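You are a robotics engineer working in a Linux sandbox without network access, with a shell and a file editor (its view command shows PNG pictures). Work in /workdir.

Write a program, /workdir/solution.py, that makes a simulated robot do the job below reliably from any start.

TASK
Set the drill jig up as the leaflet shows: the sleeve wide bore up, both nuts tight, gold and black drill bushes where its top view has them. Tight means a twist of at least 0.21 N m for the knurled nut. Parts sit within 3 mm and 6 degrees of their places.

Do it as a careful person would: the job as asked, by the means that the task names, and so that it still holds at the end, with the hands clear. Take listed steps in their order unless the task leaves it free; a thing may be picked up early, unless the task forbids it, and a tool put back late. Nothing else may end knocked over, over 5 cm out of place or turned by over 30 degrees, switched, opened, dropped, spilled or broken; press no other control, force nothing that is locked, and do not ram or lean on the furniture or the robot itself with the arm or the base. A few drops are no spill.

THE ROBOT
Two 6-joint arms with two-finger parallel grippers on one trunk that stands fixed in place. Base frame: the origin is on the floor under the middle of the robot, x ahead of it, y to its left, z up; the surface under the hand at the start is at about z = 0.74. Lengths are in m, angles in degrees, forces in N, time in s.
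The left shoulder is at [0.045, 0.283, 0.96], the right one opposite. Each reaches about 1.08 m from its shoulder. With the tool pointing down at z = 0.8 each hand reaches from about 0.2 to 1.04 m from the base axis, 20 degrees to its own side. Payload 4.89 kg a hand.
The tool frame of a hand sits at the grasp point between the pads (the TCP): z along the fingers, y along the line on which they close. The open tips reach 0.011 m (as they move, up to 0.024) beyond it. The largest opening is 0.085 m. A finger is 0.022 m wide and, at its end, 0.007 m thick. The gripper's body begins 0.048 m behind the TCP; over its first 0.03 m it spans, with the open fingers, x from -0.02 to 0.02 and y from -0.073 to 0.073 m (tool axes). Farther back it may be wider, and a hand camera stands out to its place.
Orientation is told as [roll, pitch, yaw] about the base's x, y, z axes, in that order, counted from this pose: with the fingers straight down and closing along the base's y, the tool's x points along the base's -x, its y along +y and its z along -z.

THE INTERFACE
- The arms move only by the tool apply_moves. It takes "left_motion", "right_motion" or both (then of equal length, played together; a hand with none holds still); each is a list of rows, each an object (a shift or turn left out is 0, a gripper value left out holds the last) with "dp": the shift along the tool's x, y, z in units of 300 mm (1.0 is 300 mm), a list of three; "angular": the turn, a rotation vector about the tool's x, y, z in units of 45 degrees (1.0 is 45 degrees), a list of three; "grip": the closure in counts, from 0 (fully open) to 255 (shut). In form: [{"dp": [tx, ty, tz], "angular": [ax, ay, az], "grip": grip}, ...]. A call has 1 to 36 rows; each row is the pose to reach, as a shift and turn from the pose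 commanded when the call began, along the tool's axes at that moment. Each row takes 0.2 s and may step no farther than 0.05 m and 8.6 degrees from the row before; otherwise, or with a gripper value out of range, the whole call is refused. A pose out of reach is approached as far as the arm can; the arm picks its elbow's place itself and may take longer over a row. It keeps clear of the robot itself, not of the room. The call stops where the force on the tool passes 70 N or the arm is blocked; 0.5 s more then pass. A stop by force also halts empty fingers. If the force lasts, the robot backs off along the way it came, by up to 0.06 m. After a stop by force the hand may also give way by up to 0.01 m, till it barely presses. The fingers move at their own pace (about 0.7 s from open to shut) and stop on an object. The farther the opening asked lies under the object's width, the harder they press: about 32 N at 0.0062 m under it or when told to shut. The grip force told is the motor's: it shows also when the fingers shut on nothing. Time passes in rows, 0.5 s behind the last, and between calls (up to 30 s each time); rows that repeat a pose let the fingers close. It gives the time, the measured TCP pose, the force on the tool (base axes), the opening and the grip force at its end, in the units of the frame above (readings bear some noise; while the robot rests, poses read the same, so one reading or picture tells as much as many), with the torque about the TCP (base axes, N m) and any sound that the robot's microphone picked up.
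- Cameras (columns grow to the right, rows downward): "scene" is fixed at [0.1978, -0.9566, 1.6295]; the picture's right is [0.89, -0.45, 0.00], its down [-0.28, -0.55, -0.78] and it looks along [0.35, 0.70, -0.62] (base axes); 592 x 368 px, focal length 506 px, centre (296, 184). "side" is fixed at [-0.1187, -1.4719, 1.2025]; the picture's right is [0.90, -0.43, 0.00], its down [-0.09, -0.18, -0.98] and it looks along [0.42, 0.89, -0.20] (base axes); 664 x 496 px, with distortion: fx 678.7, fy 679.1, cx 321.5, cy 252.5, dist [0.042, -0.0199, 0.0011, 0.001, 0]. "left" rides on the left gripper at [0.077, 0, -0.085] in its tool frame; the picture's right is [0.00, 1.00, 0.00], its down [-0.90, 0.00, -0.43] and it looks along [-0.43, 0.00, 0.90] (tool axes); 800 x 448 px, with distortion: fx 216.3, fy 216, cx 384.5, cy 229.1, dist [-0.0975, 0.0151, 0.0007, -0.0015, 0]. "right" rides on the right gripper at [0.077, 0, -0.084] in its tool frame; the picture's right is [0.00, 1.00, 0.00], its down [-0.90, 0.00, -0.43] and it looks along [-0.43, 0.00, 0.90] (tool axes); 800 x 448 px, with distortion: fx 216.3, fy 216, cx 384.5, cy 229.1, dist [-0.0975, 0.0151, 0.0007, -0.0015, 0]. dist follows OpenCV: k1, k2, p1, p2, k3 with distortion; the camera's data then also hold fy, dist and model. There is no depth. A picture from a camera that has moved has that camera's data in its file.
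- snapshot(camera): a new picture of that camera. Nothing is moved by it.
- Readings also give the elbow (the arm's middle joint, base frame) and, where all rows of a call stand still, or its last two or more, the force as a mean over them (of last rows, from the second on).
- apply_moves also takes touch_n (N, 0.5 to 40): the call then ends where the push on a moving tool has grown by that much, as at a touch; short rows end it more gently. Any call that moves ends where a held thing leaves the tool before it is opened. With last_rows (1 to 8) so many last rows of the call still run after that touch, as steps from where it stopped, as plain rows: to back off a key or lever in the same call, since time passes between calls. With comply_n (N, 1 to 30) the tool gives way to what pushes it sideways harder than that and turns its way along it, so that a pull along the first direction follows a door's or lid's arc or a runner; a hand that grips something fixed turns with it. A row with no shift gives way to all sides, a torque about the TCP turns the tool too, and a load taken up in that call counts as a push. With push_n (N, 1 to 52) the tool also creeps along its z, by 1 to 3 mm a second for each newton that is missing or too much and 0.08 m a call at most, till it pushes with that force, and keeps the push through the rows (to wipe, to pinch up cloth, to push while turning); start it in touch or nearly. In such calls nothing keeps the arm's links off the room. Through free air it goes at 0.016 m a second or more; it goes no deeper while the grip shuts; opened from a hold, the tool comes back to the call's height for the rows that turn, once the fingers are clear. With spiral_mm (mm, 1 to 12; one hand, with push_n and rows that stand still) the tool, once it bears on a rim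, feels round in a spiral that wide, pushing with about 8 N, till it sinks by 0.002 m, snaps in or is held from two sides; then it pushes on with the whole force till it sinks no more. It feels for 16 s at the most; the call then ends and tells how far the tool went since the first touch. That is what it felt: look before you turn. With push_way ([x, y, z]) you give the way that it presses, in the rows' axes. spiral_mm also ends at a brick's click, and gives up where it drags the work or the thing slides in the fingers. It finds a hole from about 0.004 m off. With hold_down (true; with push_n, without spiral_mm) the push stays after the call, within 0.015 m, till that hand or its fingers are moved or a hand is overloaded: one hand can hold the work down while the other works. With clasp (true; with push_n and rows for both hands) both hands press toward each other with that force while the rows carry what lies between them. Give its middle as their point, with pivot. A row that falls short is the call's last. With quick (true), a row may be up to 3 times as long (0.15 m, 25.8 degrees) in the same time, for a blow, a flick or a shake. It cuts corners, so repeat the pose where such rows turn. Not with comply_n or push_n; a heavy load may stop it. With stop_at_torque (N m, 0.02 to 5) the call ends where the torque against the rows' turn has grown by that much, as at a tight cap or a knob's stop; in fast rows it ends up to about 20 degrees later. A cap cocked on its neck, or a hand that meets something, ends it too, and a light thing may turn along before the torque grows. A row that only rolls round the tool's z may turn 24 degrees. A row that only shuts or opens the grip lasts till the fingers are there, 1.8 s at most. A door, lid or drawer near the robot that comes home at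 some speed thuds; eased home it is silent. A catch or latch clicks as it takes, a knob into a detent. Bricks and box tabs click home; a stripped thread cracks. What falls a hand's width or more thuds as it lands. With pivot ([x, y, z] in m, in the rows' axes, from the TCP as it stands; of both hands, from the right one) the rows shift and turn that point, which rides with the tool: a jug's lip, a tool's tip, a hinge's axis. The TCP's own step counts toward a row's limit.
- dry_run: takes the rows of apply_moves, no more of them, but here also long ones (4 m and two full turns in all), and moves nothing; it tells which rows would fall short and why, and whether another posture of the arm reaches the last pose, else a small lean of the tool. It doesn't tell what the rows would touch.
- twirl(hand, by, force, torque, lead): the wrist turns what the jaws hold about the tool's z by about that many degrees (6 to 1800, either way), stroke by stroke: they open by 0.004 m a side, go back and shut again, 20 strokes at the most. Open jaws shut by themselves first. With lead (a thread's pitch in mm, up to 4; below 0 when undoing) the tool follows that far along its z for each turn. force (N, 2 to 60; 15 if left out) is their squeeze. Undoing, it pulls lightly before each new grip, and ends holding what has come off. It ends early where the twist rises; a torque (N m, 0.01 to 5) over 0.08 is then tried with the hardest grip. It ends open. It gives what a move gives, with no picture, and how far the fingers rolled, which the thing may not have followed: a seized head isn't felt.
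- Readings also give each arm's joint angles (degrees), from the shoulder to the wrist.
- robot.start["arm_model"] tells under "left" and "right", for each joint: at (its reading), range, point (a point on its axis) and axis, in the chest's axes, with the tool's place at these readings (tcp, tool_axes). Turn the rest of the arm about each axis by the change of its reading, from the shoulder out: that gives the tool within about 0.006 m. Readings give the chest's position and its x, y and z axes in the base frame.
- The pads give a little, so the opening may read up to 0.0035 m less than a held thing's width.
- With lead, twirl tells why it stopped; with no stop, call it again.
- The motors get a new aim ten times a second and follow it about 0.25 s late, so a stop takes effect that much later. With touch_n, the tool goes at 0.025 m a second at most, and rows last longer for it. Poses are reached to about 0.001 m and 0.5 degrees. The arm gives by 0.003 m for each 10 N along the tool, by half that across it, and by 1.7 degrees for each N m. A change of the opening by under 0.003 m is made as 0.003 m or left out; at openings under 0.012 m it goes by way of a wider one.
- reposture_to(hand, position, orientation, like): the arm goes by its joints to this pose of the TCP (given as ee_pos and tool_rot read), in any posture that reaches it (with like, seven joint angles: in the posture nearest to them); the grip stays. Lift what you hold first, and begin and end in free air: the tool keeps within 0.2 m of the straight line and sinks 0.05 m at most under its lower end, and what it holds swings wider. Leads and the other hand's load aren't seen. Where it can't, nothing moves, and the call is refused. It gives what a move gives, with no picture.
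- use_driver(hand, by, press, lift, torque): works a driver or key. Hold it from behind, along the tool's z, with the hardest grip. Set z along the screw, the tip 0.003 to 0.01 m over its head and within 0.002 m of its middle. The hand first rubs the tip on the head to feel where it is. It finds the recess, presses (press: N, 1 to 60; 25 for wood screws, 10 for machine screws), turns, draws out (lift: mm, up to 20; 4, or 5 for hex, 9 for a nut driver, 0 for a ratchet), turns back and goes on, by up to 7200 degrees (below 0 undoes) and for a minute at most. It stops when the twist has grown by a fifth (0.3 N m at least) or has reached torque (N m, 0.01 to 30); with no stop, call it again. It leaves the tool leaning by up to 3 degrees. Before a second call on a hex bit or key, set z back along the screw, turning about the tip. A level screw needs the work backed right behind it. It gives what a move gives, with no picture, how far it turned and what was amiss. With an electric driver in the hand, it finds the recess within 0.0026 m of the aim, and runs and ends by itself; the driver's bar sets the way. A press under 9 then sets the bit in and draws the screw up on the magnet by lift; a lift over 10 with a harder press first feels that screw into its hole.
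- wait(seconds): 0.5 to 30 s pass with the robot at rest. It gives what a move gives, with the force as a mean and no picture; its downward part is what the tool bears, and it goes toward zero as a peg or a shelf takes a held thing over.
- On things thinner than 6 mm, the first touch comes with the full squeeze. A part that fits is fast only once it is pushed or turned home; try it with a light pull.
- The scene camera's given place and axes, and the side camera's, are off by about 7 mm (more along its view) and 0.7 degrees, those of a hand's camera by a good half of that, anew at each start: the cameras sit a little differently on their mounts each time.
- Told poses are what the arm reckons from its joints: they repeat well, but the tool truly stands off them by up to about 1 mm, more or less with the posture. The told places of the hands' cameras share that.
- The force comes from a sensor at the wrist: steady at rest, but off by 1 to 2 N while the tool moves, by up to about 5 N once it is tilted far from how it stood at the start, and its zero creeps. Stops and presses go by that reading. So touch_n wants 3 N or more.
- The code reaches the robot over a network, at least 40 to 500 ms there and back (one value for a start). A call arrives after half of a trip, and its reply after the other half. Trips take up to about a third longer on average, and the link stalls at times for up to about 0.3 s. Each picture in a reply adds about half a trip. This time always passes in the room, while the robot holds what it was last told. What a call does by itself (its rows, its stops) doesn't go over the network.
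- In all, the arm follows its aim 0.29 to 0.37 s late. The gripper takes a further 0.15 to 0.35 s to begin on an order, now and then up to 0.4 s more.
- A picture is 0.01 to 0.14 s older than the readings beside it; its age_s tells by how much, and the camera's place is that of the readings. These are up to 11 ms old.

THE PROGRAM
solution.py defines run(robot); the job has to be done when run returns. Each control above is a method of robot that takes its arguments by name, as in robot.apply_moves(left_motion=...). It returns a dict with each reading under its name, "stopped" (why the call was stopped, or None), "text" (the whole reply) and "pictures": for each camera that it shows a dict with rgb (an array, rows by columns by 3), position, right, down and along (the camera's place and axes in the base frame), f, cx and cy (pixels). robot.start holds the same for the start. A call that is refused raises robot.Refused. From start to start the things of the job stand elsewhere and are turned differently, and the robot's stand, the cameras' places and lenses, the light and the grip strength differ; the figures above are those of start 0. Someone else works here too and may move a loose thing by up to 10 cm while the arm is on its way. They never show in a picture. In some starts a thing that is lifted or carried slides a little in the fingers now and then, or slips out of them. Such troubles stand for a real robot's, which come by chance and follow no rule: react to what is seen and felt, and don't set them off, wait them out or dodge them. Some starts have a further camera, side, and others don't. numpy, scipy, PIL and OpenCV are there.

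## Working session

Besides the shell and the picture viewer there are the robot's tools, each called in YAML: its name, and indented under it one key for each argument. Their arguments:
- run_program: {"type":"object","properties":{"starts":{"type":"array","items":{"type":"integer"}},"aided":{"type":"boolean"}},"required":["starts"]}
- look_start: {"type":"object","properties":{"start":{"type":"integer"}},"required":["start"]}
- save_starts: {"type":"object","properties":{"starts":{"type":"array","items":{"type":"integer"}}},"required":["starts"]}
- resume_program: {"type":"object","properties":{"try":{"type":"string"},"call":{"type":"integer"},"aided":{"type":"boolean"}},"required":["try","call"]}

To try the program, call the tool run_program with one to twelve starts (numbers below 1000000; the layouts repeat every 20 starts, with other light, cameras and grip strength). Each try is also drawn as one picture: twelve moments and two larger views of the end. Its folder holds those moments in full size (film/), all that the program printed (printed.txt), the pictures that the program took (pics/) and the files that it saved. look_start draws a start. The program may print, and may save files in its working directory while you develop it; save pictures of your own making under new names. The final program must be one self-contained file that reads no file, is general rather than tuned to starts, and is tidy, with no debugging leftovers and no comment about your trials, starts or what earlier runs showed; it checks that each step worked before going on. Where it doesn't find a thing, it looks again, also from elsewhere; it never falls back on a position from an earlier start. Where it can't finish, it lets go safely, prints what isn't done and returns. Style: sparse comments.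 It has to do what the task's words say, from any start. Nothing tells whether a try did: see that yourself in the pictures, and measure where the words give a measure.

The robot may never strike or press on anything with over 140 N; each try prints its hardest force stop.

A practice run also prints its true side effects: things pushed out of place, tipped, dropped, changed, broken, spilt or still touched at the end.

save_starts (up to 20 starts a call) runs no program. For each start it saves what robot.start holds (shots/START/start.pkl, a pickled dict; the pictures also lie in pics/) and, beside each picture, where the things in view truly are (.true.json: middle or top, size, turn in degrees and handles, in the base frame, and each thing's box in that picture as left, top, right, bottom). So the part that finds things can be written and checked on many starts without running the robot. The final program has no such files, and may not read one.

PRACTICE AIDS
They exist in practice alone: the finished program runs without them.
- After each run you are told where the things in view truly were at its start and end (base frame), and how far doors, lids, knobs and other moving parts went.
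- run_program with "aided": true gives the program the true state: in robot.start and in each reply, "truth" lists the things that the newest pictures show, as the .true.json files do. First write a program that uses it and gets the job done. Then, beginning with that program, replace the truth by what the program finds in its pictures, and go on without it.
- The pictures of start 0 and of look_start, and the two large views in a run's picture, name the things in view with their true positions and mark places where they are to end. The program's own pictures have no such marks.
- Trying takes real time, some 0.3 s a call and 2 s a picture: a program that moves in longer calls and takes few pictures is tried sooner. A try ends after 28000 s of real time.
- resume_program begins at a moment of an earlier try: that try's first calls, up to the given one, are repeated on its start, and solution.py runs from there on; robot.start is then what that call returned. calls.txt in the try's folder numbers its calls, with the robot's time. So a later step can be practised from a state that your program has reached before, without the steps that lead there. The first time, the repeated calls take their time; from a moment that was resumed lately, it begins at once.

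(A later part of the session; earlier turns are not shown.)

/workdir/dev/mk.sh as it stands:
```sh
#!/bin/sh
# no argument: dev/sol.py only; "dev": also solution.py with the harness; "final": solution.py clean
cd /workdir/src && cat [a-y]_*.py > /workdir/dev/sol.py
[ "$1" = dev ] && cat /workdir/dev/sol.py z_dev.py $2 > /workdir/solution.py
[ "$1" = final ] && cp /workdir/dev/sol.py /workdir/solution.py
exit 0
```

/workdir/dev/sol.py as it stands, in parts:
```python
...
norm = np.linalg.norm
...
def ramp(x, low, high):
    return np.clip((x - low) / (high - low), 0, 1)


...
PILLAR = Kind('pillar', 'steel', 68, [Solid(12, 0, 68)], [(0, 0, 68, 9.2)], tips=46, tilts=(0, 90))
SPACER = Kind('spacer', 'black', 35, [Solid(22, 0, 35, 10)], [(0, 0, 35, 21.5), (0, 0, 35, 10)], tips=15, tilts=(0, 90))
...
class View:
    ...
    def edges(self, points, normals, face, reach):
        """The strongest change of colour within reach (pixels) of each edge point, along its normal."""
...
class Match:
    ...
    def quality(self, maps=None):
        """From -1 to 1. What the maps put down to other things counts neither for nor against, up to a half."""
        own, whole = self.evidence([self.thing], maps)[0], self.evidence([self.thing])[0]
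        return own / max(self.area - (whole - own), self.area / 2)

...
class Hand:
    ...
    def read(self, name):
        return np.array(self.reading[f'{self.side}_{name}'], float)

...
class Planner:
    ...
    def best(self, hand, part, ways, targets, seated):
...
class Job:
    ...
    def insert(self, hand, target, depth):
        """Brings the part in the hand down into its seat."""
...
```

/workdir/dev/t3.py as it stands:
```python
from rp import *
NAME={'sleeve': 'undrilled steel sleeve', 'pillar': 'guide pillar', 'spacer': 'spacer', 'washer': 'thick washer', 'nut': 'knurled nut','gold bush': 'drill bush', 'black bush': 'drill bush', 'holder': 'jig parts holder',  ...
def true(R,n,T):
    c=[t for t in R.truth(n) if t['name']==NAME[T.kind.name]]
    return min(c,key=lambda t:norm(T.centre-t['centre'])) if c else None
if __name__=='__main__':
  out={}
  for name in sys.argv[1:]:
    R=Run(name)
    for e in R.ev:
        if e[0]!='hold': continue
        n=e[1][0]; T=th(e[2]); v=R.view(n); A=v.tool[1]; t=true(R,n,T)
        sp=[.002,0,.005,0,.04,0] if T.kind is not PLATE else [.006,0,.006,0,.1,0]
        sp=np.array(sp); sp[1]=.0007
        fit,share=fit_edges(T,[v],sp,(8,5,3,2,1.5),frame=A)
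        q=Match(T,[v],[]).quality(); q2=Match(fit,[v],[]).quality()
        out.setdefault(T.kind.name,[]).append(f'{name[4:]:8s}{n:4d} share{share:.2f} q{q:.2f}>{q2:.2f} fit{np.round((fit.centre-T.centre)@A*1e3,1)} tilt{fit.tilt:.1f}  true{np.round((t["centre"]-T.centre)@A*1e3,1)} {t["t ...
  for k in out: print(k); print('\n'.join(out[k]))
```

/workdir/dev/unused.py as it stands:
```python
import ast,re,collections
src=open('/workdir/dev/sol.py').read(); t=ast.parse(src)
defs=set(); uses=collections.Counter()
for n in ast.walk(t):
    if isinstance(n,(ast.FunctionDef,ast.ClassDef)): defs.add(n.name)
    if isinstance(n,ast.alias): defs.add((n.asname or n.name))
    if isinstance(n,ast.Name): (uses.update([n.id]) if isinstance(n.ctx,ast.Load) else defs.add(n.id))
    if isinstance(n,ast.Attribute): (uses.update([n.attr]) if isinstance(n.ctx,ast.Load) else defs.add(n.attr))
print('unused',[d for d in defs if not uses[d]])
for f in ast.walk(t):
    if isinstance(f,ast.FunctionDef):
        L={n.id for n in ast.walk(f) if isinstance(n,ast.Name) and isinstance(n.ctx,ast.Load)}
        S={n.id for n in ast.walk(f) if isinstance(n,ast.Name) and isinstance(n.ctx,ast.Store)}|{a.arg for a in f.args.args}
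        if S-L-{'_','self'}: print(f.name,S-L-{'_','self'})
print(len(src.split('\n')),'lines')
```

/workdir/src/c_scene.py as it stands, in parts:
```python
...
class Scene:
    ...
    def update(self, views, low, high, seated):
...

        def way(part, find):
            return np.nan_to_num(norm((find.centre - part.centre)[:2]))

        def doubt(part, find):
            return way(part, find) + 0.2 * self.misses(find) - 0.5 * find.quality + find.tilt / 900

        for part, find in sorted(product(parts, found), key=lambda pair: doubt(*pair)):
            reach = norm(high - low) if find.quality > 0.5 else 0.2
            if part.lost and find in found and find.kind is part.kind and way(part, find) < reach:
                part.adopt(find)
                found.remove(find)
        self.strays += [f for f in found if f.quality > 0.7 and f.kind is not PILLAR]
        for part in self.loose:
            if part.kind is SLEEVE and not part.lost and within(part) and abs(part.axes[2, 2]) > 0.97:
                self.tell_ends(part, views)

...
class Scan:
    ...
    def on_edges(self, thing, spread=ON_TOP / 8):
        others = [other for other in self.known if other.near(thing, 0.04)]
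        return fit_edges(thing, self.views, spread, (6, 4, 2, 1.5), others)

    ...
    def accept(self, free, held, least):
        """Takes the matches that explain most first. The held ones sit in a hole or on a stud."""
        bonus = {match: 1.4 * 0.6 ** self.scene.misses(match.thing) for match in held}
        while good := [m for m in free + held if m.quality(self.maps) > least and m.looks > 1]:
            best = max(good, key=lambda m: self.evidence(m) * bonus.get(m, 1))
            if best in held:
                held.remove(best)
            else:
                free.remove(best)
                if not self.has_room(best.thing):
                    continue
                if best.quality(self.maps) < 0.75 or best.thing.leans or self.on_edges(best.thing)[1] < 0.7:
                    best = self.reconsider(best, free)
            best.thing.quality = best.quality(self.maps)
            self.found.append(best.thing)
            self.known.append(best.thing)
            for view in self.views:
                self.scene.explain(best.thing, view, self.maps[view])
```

```bash
cd /workdir && cat src/a_shapes.py; cat dev/t19.py dev/t10.py dev/t20.py; diff dev/final_v1.py dev/sol.py
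```

```text
"""Sets the drill jig up as its leaflet shows, guided by the two hand cameras and by touch."""
from collections import namedtuple
from contextlib import suppress
from functools import cache, cached_property, partial
from itertools import islice, product

import cv2
import numpy as np
from scipy.ndimage import gaussian_filter1d, maximum_filter
from scipy.optimize import least_squares
from scipy.spatial.transform import Rotation

MM = 0.001
UP = np.array([0.0, 0.0, 1.0])
UPRIGHT, LYING, INVERTED = np.eye(3), np.array([[0.0, 0, 1], [0, 1, 0], [-1, 0, 0]]), np.diag([-1.0, 1, -1])
SIGNS = (-1, 1)
CORNERS = np.array(list(product(SIGNS, repeat=3)))
norm = np.linalg.norm


class Trouble(Exception):
    """A step that did not work and may be tried again."""


class Unfinished(Exception):
    """The job can't be taken any further."""


def turn(vector):
    return cv2.Rodrigues(np.asarray(vector, float))[0]


def unit(v):
    return v / np.maximum(norm(v, axis=-1, keepdims=True), 1e-12)


def ramp(x, low, high):
    return np.clip((x - low) / (high - low), 0, 1)


def grid(xs, ys, z):
    x, y = np.meshgrid(xs, ys, indexing='ij')
    return np.stack([x, y, np.zeros_like(x) + z], -1)


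def compass(count):
    angle = np.arange(count) * 2 * np.pi / count
    return np.stack([np.cos(angle), np.sin(angle), 0 * angle], 1)


# ---------------------------------------------------------------- shapes

class Solid:
    """A box, or a round bar or tube along z. Sizes are given in mm."""

    def __init__(self, width, bottom, top, bore=0, at=(0, 0)):
        self.round = np.isscalar(width)
        self.half = np.r_[np.broadcast_to(width, 2), top - bottom] * MM / 2
        self.centre = np.r_[at, (bottom + top) / 2] * MM
        self.bore = bore * MM / 2

    def distance(self, points):
        x, y, z = np.moveaxis(np.abs(points - self.centre), -1, 0)
        if self.round:
            radius = np.hypot(x, y)
            x, y = radius - self.half[0], (self.bore - radius if self.bore else radius - 1)
        else:
            x, y = x - self.half[0], y - self.half[1]
        z = z - self.half[2]
        outside = np.sqrt(np.maximum(x, 0) ** 2 + np.maximum(y, 0) ** 2 + np.maximum(z, 0) ** 2)
        return outside + np.minimum(np.maximum(np.maximum(x, y), z), 0)

    def skin(self, step):
        """Points on the faces of the box round this solid."""
        axes = [np.linspace(-1, 1, int(np.ceil(2 * h / step)) + 1) for h in self.half]
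        points = np.stack(np.meshgrid(*axes), -1).reshape(-1, 3)
        return self.centre + self.half * points[np.abs(points).max(1) == 1]

    def walls(self, eye):
        """Convex point sets that cover the sides that show from this point."""
        if self.round:
            return [self.centre + self.half * np.vstack([compass(20) + UP, compass(20) - UP])]
        return [self.centre + self.half * CORNERS[CORNERS[:, i] == side] for i in (0, 1) for side in SIGNS
                if side * (eye - self.centre)[i] > self.half[i]]


class Kind:
    """A sort of thing. Its first solid is the one that is gripped; its origin is at half its height.

    circles, under: the round edges that face up and down, as x, y, z and diameter. tips: where the fingers end.
    tilts: those at which it can rest on a level top."""

    def __init__(self, name, material, height, solids, circles=(), under=(), tips=None, tilts=(0,)):
        self.name, self.material, self.solids, self.tilts = name, material, solids, tilts
        self.two_way = 180 not in tilts
        self.half = height * MM / 2
        for solid in solids:
            solid.centre[2] -= self.half
        self.body = solids[0]
        self.width = 2 * self.body.half[1]
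        self.reach = max(norm(np.abs(s.centre) + s.half) for s in solids)
        self.circles = [(np.array([x, y, z]) * MM - self.half * UP, d * MM / 2, face)
                        for face, edges in ((1, circles), (-1, under)) for x, y, z, d in edges]
        self.tips = None if tips is None else tips * MM - self.half

    def distance(self, points):
        return np.min([solid.distance(points) for solid in self.solids], 0)

    @cached_property
    def surface(self):
        """Evenly spread points, their normals and the area that each stands for."""
        step = MM if self.body.round else 2 * MM
        box = np.r_[self.body.half[:2], self.half]
        points = np.stack(np.meshgrid(*[np.arange(step / 2 - h, h, step) for h in box]), -1).reshape(-1, 3)
        depth = self.distance(points)
        points = points[(depth <= 0) & (depth > -step)]
        count = min(len(points), 900)
        area = len(points) * (step / MM) ** 2 / count
        points = points[np.random.default_rng(0).permutation(len(points))[:count]]
        normals = unit(np.stack([self.distance(points + e) - self.distance(points - e) for e in np.eye(3) * 1e-4], 1))
        return points - self.distance(points)[:, None] * normals, normals, area

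    @cached_property
    def outline(self):
        """Points on the edges, their normals, whether they face up or down, and the number of their edge."""
        edges = []
        for centre, radius, face in self.circles:
            ways = compass(int(np.clip(radius / MM * 3, 14, 48)))
            edges += [(centre + radius * way, way, face, len(edges)) for way in ways]
        if not self.body.round:
            edges += [(self.body.centre + self.body.half * (way + UP + along * np.cross(UP, way)), way, 1, len(edges))
                      for way in compass(4) for along in np.linspace(-0.92, 0.92, 20)]
        points, normals, faces, numbers = map(np.array, zip(*edges))
        return points, normals, faces, np.unique(numbers, return_inverse=True)[1]

    def rests(self, leaning=False):
        """The ways it can rest, or also lean, on a level top: for each tilt its axes and the height of its origin."""
        for tilt in sorted({*self.tilts, *(20, 35, 51, 74, 110, 130, 150) * leaning}):
            if tilt <= 90 or not self.two_way:
                sin, cos = np.sin(np.radians(tilt)), np.cos(np.radians(tilt))
                height = max(s.half[0] * sin + s.half[2] * abs(cos) - s.centre[2] * cos for s in self.solids)
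                count = 1 if tilt in (0, 180) else 8 if tilt == 90 and self.two_way else 16
                turns = [turn(way * np.radians(tilt)) for way in compass(16)[:count]]
                yield turns, height
                if leaning and tilt == 90 and self.half > 0.03:
                    yield turns, height + 0.022  # as a bridge from the holder to the base


STUD, PILLAR_HOLE, BUSH_HOLE, BASE_TOP, STUD_TOP, BOSS_TOP = 52, 83, 19, 24, 89, 41
BASE = Kind('base', 'green', BASE_TOP,
            [Solid((210, 100), 0, BASE_TOP), Solid(46, BASE_TOP, BOSS_TOP)]
            + [Solid(8, BASE_TOP, STUD_TOP, at=(s * STUD, 0)) for s in SIGNS],
            [(s * PILLAR_HOLE, 0, BASE_TOP, 12.4) for s in SIGNS] + [(s * STUD, 0, STUD_TOP, 6.2) for s in SIGNS])
HOLDER = Kind('holder', 'wood', 20,
              [Solid((170, 95), 0, 20)] + [Solid((6, 30), 20, 28, at=(u, 23.5)) for u in (22, 62)],
              [(u, -22.5, 20, 13.4) for u in (-60, -20, 20, 60)])
PLATE = Kind('plate', 'blue', 14, [Solid((198, 58), 0, 14)],
             [(s * PILLAR_HOLE, 0, 14, 12.5) for s in SIGNS] + [(s * STUD, 0, 14, 9.6) for s in SIGNS]
             + [(s * BUSH_HOLE, t * BUSH_HOLE, 14, 12.2) for s in SIGNS for t in SIGNS], tips=3)
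SLEEVE = Kind('sleeve', 'steel', 35, [Solid(68, 0, 35, 60), Solid(68, 0, 20, 46.6)],
              [(0, 0, 35, 67), (0, 0, 20, 46.6)], [(0, 0, 0, 67), (0, 0, 0, 46.6)], tips=10, tilts=(0, 90, 180))
PILLAR = Kind('pillar', 'steel', 68, [Solid(12, 0, 68)], [(0, 0, 68, 9.2)], tips=46, tilts=(0, 90))
SPACER = Kind('spacer', 'black', 35, [Solid(22, 0, 35, 10)], [(0, 0, 35, 21.5), (0, 0, 35, 10)], tips=15, tilts=(0, 90))
WASHER = Kind('washer', 'steel', 4, [Solid(23, 0, 4, 9)], [(0, 0, 4, 22.5), (0, 0, 4, 9)], tips=-1.5)
NUT = Kind('nut', 'steel', 19, [Solid(30, 8, 19, 8), Solid(17, 0, 12, 8)], [(0, 0, 19, 29), (0, 0, 19, 8)],
           [(0, 0, 8, 29), (0, 0, 0, 8)], tips=7, tilts=(0, 51, 90, 180))
GOLD_BUSH, BLACK_BUSH = (
    Kind(colour + ' bush', colour, 26, [Solid(19, 14, 26, 6), Solid(12, 0, 20, 6)], [(0, 0, 26, 18), (0, 0, 26, 6)],
         [(0, 0, 14, 18), (0, 0, 0, 6)], tips=15.5, tilts=(0, 74, 90, 180)) for colour in ('gold', 'black'))
LEAFLET = Kind('leaflet', 'paper', 4, [Solid((300, 420), -190, 4, at=(150, 0))])  # the board with its stand
LEAFLET_LEAN = np.radians(62)


class Thing:
    def __init__(self, kind, centre, axes):
        self.kind, self.centre, self.axes = kind, np.array(centre, float), np.array(axes, float)
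        self.lost, self.dropped, self.quality = False, False, 0.0

    def world(self, points):
        return points @ self.axes.T + self.centre

    def local(self, points):
        return (points - self.centre) @ self.axes

    def distance(self, points):
        return self.kind.distance(self.local(points))

    def moved(self, change):
        return Thing(self.kind, self.centre + change[:3], turn(change[3:]) @ self.axes)

    def adopt(self, other):
        self.centre, self.axes, self.quality = other.centre.copy(), other.axes, other.quality
        self.lost = self.dropped = False
        if self.kind.two_way and self.axes[2, 2] < 0:
            self.axes = self.axes * [1, -1, -1]

    def near(self, other, margin=0.0):
        return norm(self.centre - other.centre) < self.kind.reach + other.kind.reach + margin

    @property
    def tilt(self):
        return np.degrees(np.arccos(np.clip(self.axes[2, 2], -1, 1)))

    @property
    def leans(self):
        return 5 < self.tilt % 90 < 85

    @property
    def span(self):
        """Its width along y, which for a thing in the tool's axes is the width between the fingers."""
        return 2 * self.kind.half if abs(self.axes[1, 2]) > 0.9 else self.kind.width

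    @property
    def skin(self):
        return self.world(self.kind.surface[0])


def unseen(kind):
    thing = Thing(kind, [np.nan] * 3, np.eye(3))
    thing.lost = True
    return thing
from t18 import *
import copy
S.fitted=[t for t in S.fitted if not(t.kind is BLACK_BUSH and t.centre[0]>0.44)]
for names,p in [(('571_right','573_right','575_right'),(0.28,0.02)),(('613_left','615_left','617_left'),(0.28,0.02)),(('630_left','632_left','634_left'),(0.28,0.02)),(('788_right','790_right','792_right'),(0.28,0.02)),(('669_left','671_left','673_left','675_left','677_left'),(0.78,0.4)),(('693_left','695_left','697_left'),(0.78,0.4)),(('715_left','717_left','720_left'),(0.78,0.44))]:
    b=unseen(BLACK_BUSH); S.loose=[b]; S.strays=[]; p=np.array(p)
    vs=[view(n) for n in names]
    S.update(vs,p-0.12,p+0.12,[Thing(BLACK_BUSH,[0.456,0.079,0.812],UPRIGHT)])
    print(names[0],b.lost,np.round(b.centre,4),round(b.tilt),np.round(b.axes[:,2],2),round(b.quality,2),not b.lost and round(fit_edges(b,vs,ON_TOP/8,(6,4,2,1.5))[1],2),[(s.kind.name,round(s.quality,2)) for s in S.strays])
from t4 import *
for name in sys.argv[1:]:
    name,*rng=name.split(':'); a,b=map(int,rng) if rng else (0,9999)
    R=Run(name); t0=time.time(); n=0
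    for e in R.ev:
        if e[0]=='update' and a<=e[1][-1]<=b:
            S,vs,o=replay(R,e,bool(rng)); n+=1
            if o: print(name,e[1][-1],len(vs),o[:260])
    print(name,n,f'{time.time()-t0:.0f}s')
from t4 import *
out=[]; old=Scan.run; cur={}
def run(s,low,high,places):
    found=old(s,low,high,places)
    for f in found:
        c=[t for t in cur['truth'] if t['name']==NAME[f.kind.name]]
        err=min([norm(f.centre-t['centre']) for t in c]+[9])
        anyerr=min([norm(f.centre-t['centre']) for t in cur['truth']]+[9])
        others=[o for o in s.known if o is not f]
        share=fit_edges(f,s.views,ON_TOP/8,(6,4,2,1.5),[o for o in others if o.near(f,0.04)])[1]
        # the ring of pixels round it
        ring=[]
        for v in s.views:
            cov=v.cover([f.world(w) for so in f.kind.solids for w in so.walls(0)]).astype(np.uint8)
            r=(cv2.dilate(cov,np.ones((11,11)))>cv2.dilate(cov,np.ones((3,3))))&(v.clear>0.99)
            if r.sum()>20 and (v.clear[cov>0]>0.99).mean()>0.7: ring.append(v.maps[f.kind.material][r].mean())
        out.append((cur['name'],cur['n'],len(s.views),f.kind.name,np.round(f.centre,3),f.tilt,err,anyerr,f.quality,share,np.mean(ring) if ring else 0))
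    return found
Scan.run=run
for name in sys.argv[2:]:
    R=Run(name); k=0
    for e in R.ev:
        if e[0]=='update':
            k+=len(e[1])>5
            if len(e[1])>5 and k>3: continue
            cur.update(name=name,n=e[1][-1],truth=[t for n in e[1] for t in R.truth(n)]); replay(R,e,False)
    pickle.dump(out,open(sys.argv[1],'wb'))
873a874
> TRUNK_FRONT = 0.16  # a wrist behind this may meet the trunk or the other arm
943a945,946
>         if points[4:, 0].min() < TRUNK_FRONT:
>             return None
1313c1316
<         raise Unfinished(f'there is no room to put the {hand.hold.kind.name} down')
---
>         raise Trouble(f'there is no room to put the {hand.hold.kind.name} down')
1358c1361
<             for _ in range(3):
---
>             for number in range(5):
1361c1364
<                     if hand.part:
---
>                     if hand.part and number < 3:
1362a1366,1367
>                     elif hand.part:
>                         self.lower(hand, np.r_[hand.pose[:2], self.scene.level, hand.pose[3:]])
1523,1525c1528,1531
<         if hand.move(drawn_back(pose, 0.004), pose, step=(0.004, 0.001), touch_n=6):
<             if norm((hand.pose - pose)[:3]) > 0.003:
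<                 raise Trouble(f'a finger met something beside the {part.kind.name}')
---
>         touched = hand.move(drawn_back(pose, 0.004), pose, step=(0.004, 0.001), touch_n=6)
>         if norm((hand.pose - pose)[:3]) > (0.003 if touched else 0.005):
>             raise Trouble(f'the fingers did not get round the {part.kind.name}')
>         if touched:
1543a1550,1555
>     def lower(self, hand, pose):
>         """Lets go where the part first touches on the way down to this pose."""
>         hand.move(shifted(pose, 0.009 * UP), pose, step=(0.002, 0.001), touch_n=4)
>         hand.move(shifted(hand.pose, 0.5 * MM * UP))
>         self.release(hand)
> 
1545a1558
>         self.planner.failed.append(pose)
1547,1549c1560,1561
<         hand.move(shifted(pose, 0.006 * UP), shifted(pose, -0.003 * UP), step=(0.002, 0.001), touch_n=4)
<         hand.move(shifted(hand.pose, 0.5 * MM * UP))
<         self.release(hand)
---
>         self.lower(hand, shifted(pose, -0.003 * UP))
>         self.planner.failed.pop()
1723,1724c1735
<         with suppress(Unfinished):
<             self.recover()
---
>         self.recover()
```

```bash
cd /workdir/dev && cat t18.py t4.py t21.py; ls *.pkl 2>/dev/null; time python3 t19.py
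```

```text
from rp import *
import json
R=Run('019_start306')
n=max(R.views); S=scene(R.views[n]['scene'])
cams={}
for k,v in R.views.items():
    c=Camera(); c.lens=v['lens']; c.casts=list(v['casts']); cams[v['side']]=c
def view(name,width=0.085):
    f='/workdir/runs/018_start306/pics/'+name; j=json.load(open(f+'.json')); j['rgb']=cv2.imread(f+'.png')[...,::-1]
    A=np.stack([j['right'],j['down'],j['along']],1)@np.array([[0,1,0],[-0.9036,0,-0.4283],[-0.4283,0,0.9036]])
    return View(j,cams[name.split('_')[1]],(j['position']-A@[0.077,0,-0.085],A),width,S)
if __name__=='__main__':
    out=[]
    for name,p in [('669_left',(0.78,0.40,0.75)),('673_left',(0.78,0.40,0.75)),('713_left',(0.78,0.44,0.75)),('630_left',(0.27,0.03,0.75)),('632_left',(0.27,0.03,0.75)),('636_left',(0.27,0.03,0.75))]:
        v=view(name); c=v.project(np.array(p)); k=1.3; size=260; M=np.array([[k,0,size/2-k*c[0]],[0,k,size/2-k*c[1]]])
        m=S.unexplained(v,[])
        out.append(np.vstack([cv2.warpAffine(v.rgb,M,(size,size))]+[np.dstack([cv2.warpAffine(m[x]*127+128,M,(size,size))]*3) for x in ('black','blue')]))
    cv2.imwrite('m.png',np.hstack(out).clip(0,255).astype(np.uint8)[...,::-1]); print(S.low,S.high)
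from t3 import *
import time
def replay(R,e,show=True):
    _,ns,low,high,places,before,after=e
    S=scene(before); vs=[R.view(n) for n in ns]; t0=time.time()
    S.update(vs,low,high,[th(p) for p in places])
    truth=[t for n in ns for t in R.truth(n)]
    o=''
    for p in S.loose:
        c=[t for t in truth if t['name']==NAME[p.kind.name]]
        if p.lost: o+=f' | {p.kind.name} LOST'; continue
        if not np.all((p.centre[:2]>low)&(p.centre[:2]<high)): continue
        t=min(c,key=lambda t:norm(p.centre-t['centre'])) if c else None
        if not t: o+=f' | {p.kind.name} ?'; continue
        err=norm(p.centre-t['centre'])*1e3; dt=abs(p.tilt-t['tilt']); dt=min(dt,abs(180-dt)) if not p.kind.two_way else min(dt,abs(180-p.tilt-t['tilt']))
        if show or err>2.5 or abs(p.tilt-t['tilt'])>8 and not(p.kind.two_way and dt<8): o+=f' | {p.kind.name} {err:.1f}mm t{p.tilt:.0f}/{t["tilt"]} q{p.quality:.2f}'
    o+=''.join(f' STRAY {p.kind.name} {np.round(p.centre,3)}' for p in S.strays)
    return S,vs,o
if __name__=='__main__':
    R=Run(sys.argv[1]); a,b=int(sys.argv[2]),int(sys.argv[3])
    for e in R.ev:
        if e[0]=='update' and a<=e[1][-1]<=b:
            S,vs,o=replay(R,e,len(sys.argv)>4)
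            if o: print(e[1][-1],len(vs),o)
import pickle,numpy as np,collections
D=pickle.load(open('/tmp/s1.pkl','rb'))+pickle.load(open('/tmp/s2.pkl','rb'))
G=collections.defaultdict(list)
for d in D:
    cls='true' if d[6]<0.007 else 'ghost' if d[7]>0.02 or d[6]>0.03 else 'off'
    G[(d[3],'wide' if d[2]>5 else 'near',cls,'up' if d[5]<5 else 'lie')if cls=='true' else (d[3],'',cls,'')].append(d[8:])
for k in sorted(G):
    a=np.array(G[k]); P=(0,5,50) if k[2]=='true' else (50,90,100)
    print(*k,len(a),'q',np.percentile(a[:,0],P).round(2),'share',np.percentile(a[:,1],P).round(2),'ring',np.percentile(a[:,2],[100-p for p in P]).round(2))
log4.pkl
log5.pkl
571_right False [0.4043 0.0093 0.7768] 0 [0. 0. 1.] 0.85 0.12 [('black bush', np.float64(0.77))]
613_left False [0.4025 0.0076 0.7781] 20 [0.24 0.24 0.94] 0.9 0.08 [('black bush', np.float64(0.81))]
630_left False [0.4028 0.1101 0.7781] 20 [ 0.34 -0.    0.94] 0.67 0.07 [('black bush', np.float64(0.8)), ('spacer', np.float64(0.84))]
788_right False [0.4043 0.0278 0.7768] 0 [0. 0. 1.] 0.89 0.16 [('black bush', np.float64(0.77))]
669_left False [0.8062 0.4201 0.7492] 74 [-0.69 -0.67  0.28] 0.6 0.16 []
693_left False [0.7486 0.4999 0.7497] 73 [ 0.88 -0.39  0.28] 0.63 0.43 []
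715_left False [0.8025 0.4108 0.7493] 90 [-0.67 -0.74  0.  ] 0.48 0.18 []
real	1m5.978s
user	1m6.022s
sys	0m0.152s
```

```bash
cd /workdir && python3 - <<'E'
import re
p='src/c_scene.py'; s=open(p).read()
s=s.replace("""            reach = norm(high - low) if find.quality > 0.5 else 0.2
""","""            reach = norm(high - low) if find.quality > 0.5 else np.clip(find.quality, 0.04, 0.2)
""")
s=s.replace("""            best.thing.quality = best.quality(self.maps)
""","""            best.thing.quality = best.quality(self.maps)
            if best.thing.kind not in (PILLAR, SPACER):
                # Shadows and other dark or shiny things have the colour, but not the round edges.
                best.thing.quality *= ramp(self.on_edges(best.thing)[1], 0.15, 0.55)
""")
open(p,'w').write(s)
E
dev/mk.sh; cd dev; nproc; time python3 t19.py; cat rp.py | head -60; ls ../runs/*/log*.pkl ../runs/*/*.pkl 2>/dev/null | head -60
```

```text
2
571_right False [0.2745 0.0245 0.7495] 86 [-0.75 -0.66  0.07] 0.77 0.55 []
613_left False [0.2746 0.0236 0.7493] 90 [-0.76 -0.65  0.  ] 0.73 0.51 []
630_left False [0.2747 0.0238 0.7517] 88 [-0.78 -0.63  0.04] 0.8 0.58 [('spacer', np.float64(0.84))]
788_right False [0.2741 0.0239 0.7513] 90 [-0.77 -0.63  0.01] 0.77 0.6 []
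669_left False [0.7489 0.501  0.7492] 74 [ 0.87 -0.42  0.28] 0.42 0.44 []
693_left False [0.7486 0.4999 0.7497] 73 [ 0.88 -0.39  0.28] 0.44 0.43 []
715_left False [0.7424 0.5279 0.7493] 90 [0.37 0.93 0.  ] 0.08 0.2 []
import sys; sys.path.insert(0,'/workdir/dev')
from sol import *
import sol,pickle,glob,os
KINDS={k.name:k for k in vars(sol).values() if isinstance(k,Kind)}
def th(t):
    if not t: return None
    T=Thing(KINDS[t[0]],t[1],t[2]); T.lost,T.dropped,T.quality=t[3:]; return T
def scene(d):
    S=Scene(); S.level,S.low,S.high=d['level'],d['low'],d['high']
    S.base,S.holder,S.leaflet=th(d['base']),th(d['holder']),th(d['leaflet'])
    for k in ('loose','fitted','strays'): setattr(S,k,[th(t) for t in d[k]])
    return S
class Run:
    def __init__(s,name):
        s.name=name; d=pickle.load(open(f'/workdir/runs/{name}/log.pkl','rb')); s.log,s.ev,s.views=d['log'],d['ev'],d['views']
        fs=sorted([f for f in glob.glob(f'/workdir/runs/{name}/pics/*.png') if not os.path.basename(f).startswith('000_')],key=lambda f:int(os.path.basename(f).split('_')[0]))
        ns=[i for i,e in enumerate(s.log) if e[0]=='snapshot']
        s.files=dict(zip(ns[::-1],fs[::-1]))
    def rgb(s,n): return cv2.imread(s.files[n])[...,::-1]
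    def view(s,n):
        v=s.views[n]; c=Camera(); c.lens=v['lens']; c.casts=list(v['casts'])
        p=dict(s.log[n][2]['pictures'][v['side']]); p['rgb']=s.rgb(n)
        V=View(p,c,(v['pose'][:3],tool_axes(v['pose'])),v['width'],scene(v['scene'])); V.n=n; V.width=v['width']; V.side=v['side']; return V
    def truth(s,n): return s.log[n][2].get('truth') or []
if __name__=='__main__':
    R=Run(sys.argv[1]); os.system(f'python3 /workdir/dev/mont.py /workdir/dev/m.png {sys.argv[2]} {sys.argv[3]} 0 '+' '.join(R.files[int(n)] for n in sys.argv[4:]))
../runs/004_start0/log.pkl
../runs/004_start0/log.pkl
../runs/005_start0/log.pkl
../runs/005_start0/log.pkl
../runs/006_start12/log.pkl
../runs/006_start12/log.pkl
../runs/006_start13/log.pkl
../runs/006_start13/log.pkl
../runs/006_start15/log.pkl
../runs/006_start15/log.pkl
../runs/006_start16/log.pkl
../runs/006_start16/log.pkl
../runs/006_start17/log.pkl
../runs/006_start17/log.pkl
../runs/006_start6/log.pkl
../runs/006_start6/log.pkl
../runs/007_start0/log.pkl
../runs/007_start0/log.pkl
../runs/007_start1/log.pkl
../runs/007_start1/log.pkl
../runs/007_start14/log.pkl
../runs/007_start14/log.pkl
../runs/007_start15/log.pkl
../runs/007_start15/log.pkl
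../runs/008_start17/log.pkl
../runs/008_start17/log.pkl
../runs/008_start3/log.pkl
../runs/008_start3/log.pkl
../runs/008_start4/log.pkl
../runs/008_start4/log.pkl
../runs/008_start5/log.pkl
../runs/008_start5/log.pkl
../runs/008_start7/log.pkl
../runs/008_start7/log.pkl
../runs/010_start10/log.pkl
../runs/010_start10/log.pkl
../runs/010_start2/log.pkl
../runs/010_start2/log.pkl
../runs/010_start6/log.pkl
../runs/010_start6/log.pkl
../runs/010_start8/log.pkl
../runs/010_start8/log.pkl
../runs/010_start9/log.pkl
../runs/010_start9/log.pkl
../runs/012_start11/log.pkl
../runs/012_start11/log.pkl
../runs/012_start12/log.pkl
../runs/012_start12/log.pkl
../runs/012_start13/log.pkl
../runs/012_start13/log.pkl
../runs/012_start16/log.pkl
../runs/012_start16/log.pkl
../runs/012_start18/log.pkl
../runs/012_start18/log.pkl
../runs/013_start12/log.pkl
../runs/013_start12/log.pkl
../runs/013_start13/log.pkl
../runs/013_start13/log.pkl
../runs/013_start16/log.pkl
../runs/013_start16/log.pkl
real	1m4.877s
user	1m4.939s
sys	0m0.124s
```

```bash
cd /workdir/dev && ls -d ../runs/01[2-5]_* ../runs/02* | xargs -n1 basename | tr '\n' ' '; echo; (timeout 560 python3 t10.py 013_start12 013_start13 013_start16 > /tmp/r1.txt 2>&1 &) ; timeout 560 python3 t10.py $(ls -d ../runs/014_* | xargs -n1 basename | head -3) > /tmp/r2.txt 2>&1; sleep 5; cat /tmp/r1.txt /tmp/r2.txt
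```

```text
012_start11 012_start12 012_start13 012_start16 012_start18 013_start12 013_start13 013_start16 013_start19 014_start102 014_start104 014_start106 014_start113 014_start119 015_start101 015_start103 015_start105 015_start107 015_start114 020_start306 021_start6 022_start306 
013_start12 444 2  STRAY black bush [0.611 0.009 0.773]
013_start12 465 3  STRAY black bush [0.611 0.009 0.773]
013_start12 472 3  STRAY black bush [0.611 0.009 0.773]
013_start12 491 3  STRAY black bush [0.611 0.009 0.773]
013_start12 508 2  STRAY black bush [0.611 0.009 0.773]
013_start12 517 2  | gold bush LOST STRAY black bush [0.611 0.009 0.773]
013_start12 521 2  | gold bush LOST STRAY black bush [0.611 0.009 0.773]
013_start12 542 2  STRAY black bush [0.611 0.009 0.773]
013_start12 35 47s
013_start13 47 7  | pillar LOST | gold bush LOST
013_start13 57 2  | gold bush LOST
013_start13 66 2  | gold bush LOST
013_start13 70 2  | gold bush LOST
013_start13 91 3  | gold bush LOST
013_start13 97 2  | gold bush LOST
013_start13 117 3  | gold bush LOST
013_start13 139 2  | gold bush LOST
013_start13 157 3  | gold bush LOST
013_start13 180 2  | gold bush LOST
013_start13 199 2  | gold bush LOST
013_start13 218 3  | gold bush LOST
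013_start13 224 3  | gold bush LOST
013_start13 243 2  | gold bush LOST
013_start13 264 2  | gold bush LOST
013_start13 288 2  | gold bush LOST
013_start13 308 3  | gold bush LOST
013_start13 326 2  | gold bush LOST
013_start13 344 3  | gold bush LOST
013_start13 34 55s
013_start16 421 2  STRAY spacer [0.552 0.054 0.781]
013_start16 597 2  STRAY black bush [0.56  0.053 0.778]
013_start16 28 56s
014_start102 100 2  | sleeve 2.9mm t0/0 q0.91
014_start102 21 37s
014_start104 462 3  | black bush LOST
014_start104 506 3  STRAY spacer [ 0.651 -0.079  0.781]
014_start104 710 3  | black bush 11.1mm t0/80 q0.55
014_start104 725 3  | black bush 10.7mm t0/81 q0.49
014_start104 739 3  | black bush 10.7mm t0/81 q0.39
014_start104 752 3  | black bush 10.2mm t0/81 q0.43
014_start104 765 3  | black bush 10.9mm t0/81 q0.53
014_start104 779 3  | black bush 10.9mm t0/81 q0.51
014_start104 792 3  | black bush 10.6mm t0/81 q0.61
014_start104 805 3  | black bush 10.6mm t0/81 q0.47
014_start104 818 3  | black bush 10.1mm t0/81 q0.39
014_start104 831 3  | black bush 10.8mm t0/81 q0.37
014_start104 846 3  | black bush 10.6mm t0/81 q0.67
014_start104 859 3  | black bush 10.5mm t0/81 q0.69
014_start104 872 3  | black bush 10.4mm t0/81 q0.45
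014_start104 885 3  | black bush 9.9mm t0/81 q0.41
014_start104 898 3  | black bush 11.4mm t0/81 q0.54
014_start104 911 3  | black bush 11.2mm t0/81 q0.57
014_start104 924 3  | black bush 10.6mm t0/81 q0.66
014_start104 937 3  | black bush 10.5mm t0/81 q0.27
014_start104 950 3  | black bush 10.2mm t0/81 q0.44
014_start104 53 94s
014_start106 189 2  | pillar 348.0mm t0/90 q0.69
014_start106 210 2  | pillar 348.0mm t0/90 q0.69
014_start106 291 2  | spacer ? | black bush ?
014_start106 355 2  | plate ?
014_start106 36 159sxargs: basename: terminated by signal 13
```

```bash
mkdir -p /tmp/old && cp /workdir/dev/final_v1.py /tmp/old/sol.py && cd /workdir/dev && cat > old.py <<'E'
import sys; sys.path.insert(0,'/tmp/old'); import sol
sys.argv=sys.argv[1:]; exec(open(sys.argv[0]).read())
E
(timeout 560 python3 old.py t10.py 013_start12 013_start13 013_start16 > /tmp/o1.txt 2>&1 &) ; timeout 560 python3 old.py t10.py 014_start102 014_start104 014_start106 > /tmp/o2.txt 2>&1; sleep 5; cat /tmp/o1.txt /tmp/o2.txt | cut -c1-150
```

```text
013_start12 425 3  STRAY black bush [0.603 0.009 0.777]
013_start12 444 2  STRAY black bush [0.611 0.009 0.773]
013_start12 465 3  STRAY black bush [0.611 0.009 0.773]
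013_start12 472 3  STRAY black bush [0.611 0.009 0.773]
013_start12 491 3  STRAY black bush [0.611 0.009 0.773]
013_start12 508 2  STRAY black bush [0.611 0.009 0.773]
013_start12 517 2  | gold bush LOST STRAY black bush [0.611 0.009 0.773]
013_start12 521 2  | gold bush LOST STRAY black bush [0.611 0.009 0.773]
013_start12 542 2  STRAY black bush [0.611 0.009 0.773]
013_start12 35 48s
013_start13 47 7  | pillar LOST | gold bush LOST
013_start13 57 2  | gold bush LOST
013_start13 66 2  | gold bush LOST
013_start13 70 2  | gold bush LOST
013_start13 91 3  | gold bush LOST
013_start13 97 2  | gold bush LOST
013_start13 117 3  | gold bush LOST
013_start13 139 2  | gold bush LOST
013_start13 157 3  | gold bush LOST
013_start13 180 2  | gold bush LOST
013_start13 199 2  | gold bush LOST
013_start13 218 3  | gold bush LOST
013_start13 224 3  | gold bush LOST
013_start13 243 2  | gold bush LOST
013_start13 264 2  | gold bush LOST
013_start13 288 2  | gold bush LOST
013_start13 308 3  | gold bush LOST
013_start13 326 2  | gold bush LOST
013_start13 344 3  | gold bush LOST
013_start13 34 56s
013_start16 421 2  STRAY spacer [0.552 0.054 0.781]
013_start16 597 2  STRAY black bush [0.56  0.053 0.778]
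013_start16 28 49s
014_start102 100 2  | sleeve 2.9mm t0/0 q0.91
014_start102 21 39s
014_start104 462 3  | black bush LOST
014_start104 506 3  STRAY spacer [ 0.651 -0.079  0.781]
014_start104 710 3  | black bush 11.1mm t0/80 q0.95
014_start104 725 3  | black bush 10.7mm t0/81 q0.88
014_start104 739 3  | black bush 10.7mm t0/81 q0.94
014_start104 752 3  | black bush 10.2mm t0/81 q0.86
014_start104 765 3  | black bush 10.9mm t0/81 q0.95
014_start104 779 3  | black bush 10.9mm t0/81 q0.95
014_start104 792 3  | black bush 10.6mm t0/81 q0.89
014_start104 805 3  | black bush 10.6mm t0/81 q0.93
014_start104 818 3  | black bush 10.1mm t0/81 q0.85
014_start104 831 3  | black bush 10.8mm t0/81 q0.94
014_start104 846 3  | black bush 10.6mm t0/81 q0.93
014_start104 859 3  | black bush 10.5mm t0/81 q0.90
014_start104 872 3  | black bush 10.4mm t0/81 q0.94
014_start104 885 3  | black bush 9.9mm t0/81 q0.85
014_start104 898 3  | black bush 11.4mm t0/81 q0.92
014_start104 911 3  | black bush 11.2mm t0/81 q0.92
014_start104 924 3  | black bush 10.6mm t0/81 q0.92
014_start104 937 3  | black bush 10.5mm t0/81 q0.92
014_start104 950 3  | black bush 10.2mm t0/81 q0.88
014_start104 53 90s
014_start106 189 2  | pillar 348.0mm t0/90 q0.69
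014_start106 210 2  | pillar 348.0mm t0/90 q0.69
014_start106 291 2  | spacer ? | black bush ?
014_start106 355 2  | plate ?
014_start106 36 147s
```

```bash
cd /workdir && dev/mk.sh final && cp solution.py dev/final_v2.py && awk 'length>120' solution.py; python3 dev/unused.py; python3 -c "import solution"; wc -l solution.py; grep -n "truth\|open(\|pickle\|imwrite" solution.py
```

```text
unused ['_', '__init__']
1753 lines
1752 solution.py
```

run_program:
  starts: [412,413,414,416,419]

```text
start 412: the program ran to its end; ended at 1047 s after 400 calls; force stops 0; side effects: none; picture: runs/023_start412/film.png
truly, at the start (base frame, m): undrilled steel sleeve middle [0.746, 0.01, 0.757], turned -78.0 degrees; jig plate middle [0.704, 0.314, 0.747], turned 29.0 degrees; guide pillar middle [0.684, -0.295, 0.779], turned -89.0 degrees; spacer middle [0.562, 0.235, 0.757], turned -138.0 degrees; thick washer middle [0.686, -0.377, 0.77], turned -89.0 degrees; guide pillar middle [0.684, -0.335, 0.779], turned -89.0 degrees; spacer middle [0.476, 0.231, 0.757], turned -111.0 degrees; thick washer middle [0.687, -0.417, 0.77], turned -89.0 degrees; drill bush middle [0.508, -0.215, 0.753], turned -171.0 degrees; drill bush middle [0.549, -0.123, 0.753], turned -84.0 degrees; drill bush middle [0.734, -0.2, 0.753], turned -133.0 degrees; drill bush middle [0.72, -0.136, 0.753], turned 107.0 degrees; knurled nut middle [0.575, -0.463, 0.75], turned -167.0 degrees; knurled nut middle [0.549, -0.262, 0.75], turned 99.0 degrees; jig parts holder middle [0.662, -0.355, 0.754], turned -89.0 degrees; drill jig base middle [0.637, -0.04, 0.784], turned -90.0 degrees
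truly, at the end (base frame, m): undrilled steel sleeve middle [0.637, -0.04, 0.781], turned -93.0 degrees; jig plate middle [0.637, -0.041, 0.806], turned 90.0 degrees; guide pillar middle [0.637, -0.123, 0.782], turned -89.0 degrees; spacer middle [0.637, -0.093, 0.781], turned -168.0 degrees; thick washer middle [0.637, -0.093, 0.815], turned -164.0 degrees; guide pillar middle [0.637, 0.043, 0.782], turned -89.0 degrees; spacer middle [0.637, 0.012, 0.781], turned -141.0 degrees; thick washer middle [0.638, 0.012, 0.815], turned -163.0 degrees; drill bush middle [0.656, -0.06, 0.812], turned -171.0 degrees; drill bush middle [0.618, -0.022, 0.812], turned -54.0 degrees; drill bush middle [0.656, -0.022, 0.812], turned -148.0 degrees; drill bush middle [0.618, -0.06, 0.812], turned 62.0 degrees; knurled nut middle [0.637, 0.012, 0.826], turned 176.0 degrees; knurled nut middle [0.637, -0.092, 0.826], turned 74.0 degrees
The nut took a twist of 0.33 N m.
Trying again: the nut is no longer where it was.
The nut took a twist of 0.36 N m.
The nut took a twist of 0.39 N m.

start 413: the program ran to its end; ended at 1105 s after 430 calls; force stops 0; side effects: none; picture: runs/023_start413/film.png
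truly, at the start (base frame, m): undrilled steel sleeve middle [0.74, 0.323, 0.757], turned -48.0 degrees; jig plate middle [0.756, 0.508, 0.747], turned -80.0 degrees; guide pillar middle [0.708, -0.088, 0.779], turned -79.0 degrees; spacer middle [0.614, 0.349, 0.757], turned 56.0 degrees; thick washer middle [0.725, -0.168, 0.77], turned -79.0 degrees; guide pillar middle [0.716, -0.127, 0.779], turned -79.0 degrees; spacer middle [0.56, 0.254, 0.757], turned 21.0 degrees; thick washer middle [0.732, -0.207, 0.77], turned -79.0 degrees; drill bush middle [0.78, 0.13, 0.753], turned 114.0 degrees; drill bush middle [0.551, -0.194, 0.753], turned -58.0 degrees; drill bush middle [0.546, 0.047, 0.753], turned -176.0 degrees; drill bush middle [0.806, 0.058, 0.753], turned 134.0 degrees; knurled nut middle [0.632, -0.312, 0.75], turned 42.0 degrees; knurled nut middle [0.583, -0.122, 0.75], turned 42.0 degrees; jig parts holder middle [0.697, -0.151, 0.754], turned -79.0 degrees; drill jig base middle [0.687, 0.11, 0.784], turned -90.0 degrees
truly, at the end (base frame, m): undrilled steel sleeve middle [0.687, 0.11, 0.781], turned -48.0 degrees; jig plate middle [0.687, 0.11, 0.806], turned -90.0 degrees; guide pillar middle [0.687, 0.027, 0.782], turned -79.0 degrees; spacer middle [0.687, 0.163, 0.781], turned 87.0 degrees; thick washer middle [0.686, 0.058, 0.815], turned -20.0 degrees; guide pillar middle [0.687, 0.193, 0.782], turned -79.0 degrees; spacer middle [0.687, 0.059, 0.781], turned 50.0 degrees; thick washer middle [0.687, 0.162, 0.815], turned -20.0 degrees; drill bush middle [0.668, 0.129, 0.812], turned 143.0 degrees; drill bush middle [0.706, 0.091, 0.812], turned -57.0 degrees; drill bush middle [0.668, 0.091, 0.812], turned -176.0 degrees; drill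 bush middle [0.706, 0.129, 0.812], turned 119.0 degrees; knurled nut middle [0.687, 0.162, 0.826], turned 22.0 degrees; knurled nut middle [0.687, 0.058, 0.826], turned 14.0 degrees
The nut took a twist of 0.36 N m.
The nut took a twist of 0.36 N m.
The nut took a twist of 0.35 N m.

start 414: the program ran to its end; ended at 1197 s after 409 calls; force stops 0; side effects: none; picture: runs/023_start414/film.png
truly, at the start (base frame, m): undrilled steel sleeve middle [0.401, 0.185, 0.757], turned 166.0 degrees; jig plate middle [0.437, 0.478, 0.747], turned -175.0 degrees; guide pillar middle [0.444, -0.204, 0.779], turned -76.0 degrees; spacer middle [0.54, 0.165, 0.757], turned -136.0 degrees; thick washer middle [0.465, -0.284, 0.77], turned -76.0 degrees; guide pillar middle [0.453, -0.243, 0.779], turned -76.0 degrees; spacer middle [0.288, 0.116, 0.757], turned 0.0 degrees; thick washer middle [0.475, -0.322, 0.77], turned -76.0 degrees; drill bush middle [0.568, -0.112, 0.753], turned -13.0 degrees; drill bush middle [0.282, -0.097, 0.753], turned 16.0 degrees; drill bush middle [0.636, -0.058, 0.753], turned 149.0 degrees; drill bush middle [0.599, -0.152, 0.753], turned 96.0 degrees; knurled nut middle [0.293, -0.206, 0.75], turned -13.0 degrees; knurled nut middle [0.603, -0.307, 0.75], turned -24.0 degrees; leaflet middle [0.804, -0.041, 0.873], turned -96.0 degrees; jig parts holder middle [0.437, -0.268, 0.754], turned -76.0 degrees
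truly, at the end (base frame, m): undrilled steel sleeve middle [0.487, 0.01, 0.781], turned 165.0 degrees; jig plate middle [0.487, 0.01, 0.806], turned -90.0 degrees; guide pillar middle [0.487, -0.073, 0.782], turned -75.0 degrees; spacer middle [0.487, -0.042, 0.781], turned -106.0 degrees; thick washer middle [0.487, -0.042, 0.815], turned -17.0 degrees; guide pillar middle [0.487, 0.093, 0.782], turned -76.0 degrees; thick washer middle [0.487, 0.062, 0.815], turned -16.0 degrees; drill bush middle [0.468, 0.029, 0.812], turned 47.0 degrees; drill bush middle [0.506, -0.009, 0.812], turned 16.0 degrees; drill bush middle [0.468, -0.009, 0.812], turned 149.0 degrees; drill bush middle [0.506, 0.03, 0.812], turned 80.0 degrees; knurled nut middle [0.487, -0.042, 0.826], turned -41.0 degrees; knurled nut middle [0.487, 0.062, 0.826], turned -43.0 degrees
The nut took a twist of 0.35 N m.
The nut took a twist of 0.35 N m.
The nut took a twist of 0.36 N m.

start 416: the program ran to its end; ended at 1118 s after 402 calls; force stops 0; side effects: none; picture: runs/023_start416/film.png
truly, at the start (base frame, m): undrilled steel sleeve middle [0.473, -0.073, 0.757], turned -146.0 degrees; jig plate middle [0.545, 0.354, 0.747], turned -161.0 degrees; guide pillar middle [0.642, -0.1, 0.779], turned -90.0 degrees; spacer middle [0.693, 0.209, 0.757], turned 28.0 degrees; thick washer middle [0.643, -0.182, 0.77], turned -90.0 degrees; guide pillar middle [0.642, -0.14, 0.779], turned -90.0 degrees; spacer middle [0.477, 0.243, 0.757], turned 162.0 degrees; thick washer middle [0.643, -0.222, 0.77], turned -90.0 degrees; drill bush middle [0.556, -0.084, 0.753], turned 9.0 degrees; drill bush middle [0.676, 0.008, 0.753], turned 94.0 degrees; drill bush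 middle [0.409, 0.151, 0.753], turned -153.0 degrees; drill bush middle [0.678, 0.047, 0.753], turned 169.0 degrees; knurled nut middle [0.433, -0.208, 0.75], turned 69.0 degrees; knurled nut middle [0.532, -0.169, 0.75], turned -103.0 degrees; jig parts holder middle [0.62, -0.16, 0.754], turned -90.0 degrees; drill jig base middle [0.587, 0.11, 0.784], turned -90.0 degrees
truly, at the end (base frame, m): undrilled steel sleeve middle [0.587, 0.11, 0.781], turned -146.0 degrees; jig plate middle [0.588, 0.11, 0.806], turned -90.0 degrees; guide pillar middle [0.587, 0.027, 0.782], turned -89.0 degrees; spacer middle [0.587, 0.058, 0.781], turned -2.0 degrees; thick washer middle [0.587, 0.058, 0.815], turned -15.0 degrees; guide pillar middle [0.588, 0.193, 0.782], turned -90.0 degrees; spacer middle [0.587, 0.162, 0.781], turned 132.0 degrees; thick washer middle [0.586, 0.162, 0.815], turned -30.0 degrees; drill bush middle [0.606, 0.091, 0.812], turned 55.0 degrees; drill bush middle [0.569, 0.129, 0.812], turned 139.0 degrees; drill bush middle [0.606, 0.129, 0.812], turned -168.0 degrees; drill bush middle [0.568, 0.091, 0.812], turned 109.0 degrees; knurled nut middle [0.587, 0.162, 0.826], turned 51.0 degrees; knurled nut middle [0.587, 0.058, 0.826], turned -128.0 degrees
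The nut took a twist of 0.34 N m.
The nut took a twist of 0.33 N m.
The nut took a twist of 0.34 N m.

start 419: the program ran to its end; ended at 1368 s after 547 calls; force stops 0; side effects: none; picture: runs/023_start419/film.png
truly, at the start (base frame, m): undrilled steel sleeve middle [0.372, 0.343, 0.757], turned -125.0 degrees; jig plate middle [0.552, 0.511, 0.747], turned -175.0 degrees; guide pillar middle [0.616, -0.141, 0.779], turned -84.0 degrees; spacer middle [0.567, 0.336, 0.757], turned -146.0 degrees; thick washer middle [0.626, -0.222, 0.77], turned -84.0 degrees; guide pillar middle [0.621, -0.18, 0.779], turned -84.0 degrees; spacer middle [0.646, 0.323, 0.757], turned -91.0 degrees; thick washer middle [0.631, -0.262, 0.77], turned -84.0 degrees; drill bush middle [0.538, -0.073, 0.753], turned 42.0 degrees; drill bush middle [0.676, 0.017, 0.753], turned 57.0 degrees; drill bush middle [0.486, 0.113, 0.753], turned 68.0 degrees; drill bush middle [0.417, -0.045, 0.753], turned 13.0 degrees; knurled nut middle [0.695, -0.222, 0.75], turned 152.0 degrees; knurled nut middle [0.447, 0.052, 0.75], turned -174.0 degrees; jig parts holder middle [0.601, -0.203, 0.754], turned -84.0 degrees; drill jig base middle [0.587, 0.11, 0.784], turned -90.0 degrees
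truly, at the end (base frame, m): undrilled steel sleeve middle [0.587, 0.11, 0.781], turned -126.0 degrees; jig plate middle [0.587, 0.11, 0.806], turned 90.0 degrees; guide pillar middle [0.587, 0.027, 0.782], turned -83.0 degrees; spacer middle [0.587, 0.162, 0.781], turned -175.0 degrees; thick washer middle [0.588, 0.058, 0.815], turned -158.0 degrees; guide pillar middle [0.587, 0.193, 0.782], turned -84.0 degrees; spacer middle [0.587, 0.059, 0.781], turned -121.0 degrees; thick washer middle [0.637, -0.262, 0.772], turned 0.0 degrees; drill bush middle [0.538, -0.073, 0.753], turned 42.0 degrees; drill bush middle [0.676, 0.017, 0.753], turned 57.0 degrees; drill bush middle [0.486, 0.113, 0.753], turned 68.0 degrees; drill bush middle [0.417, -0.045, 0.753], turned 13.0 degrees; knurled nut middle [0.695, -0.222, 0.75], turned 152.0 degrees; knurled nut middle [0.447, 0.052, 0.75], turned -174.0 degrees
Trying again: the fingers did not get round the plate.
Trying again: the fingers did not close on the washer.
Trying again: the fingers did not get round the washer.
Trying again: the fingers did not get round the washer.
Trying again: there is no room for a close look.
Trying again: there is no room for a close look.
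Trying again: there is no room for a close look.
Trying again: there is no room to get at the washer.
Trying again: there is no room for a close look.
Trying again: there is no room for a close look.
Trying again: there is no room for a close look.
Trying again: there is no room for a close look.
Trying again: there is no room to get at the washer.
Trying again: there is no room for a close look.
Trying again: there is no room for a close look.
Not done, because a washer is not to be found. Still to fit: washer, nut, nut, black bush, gold bush, gold bush, black bush.
```

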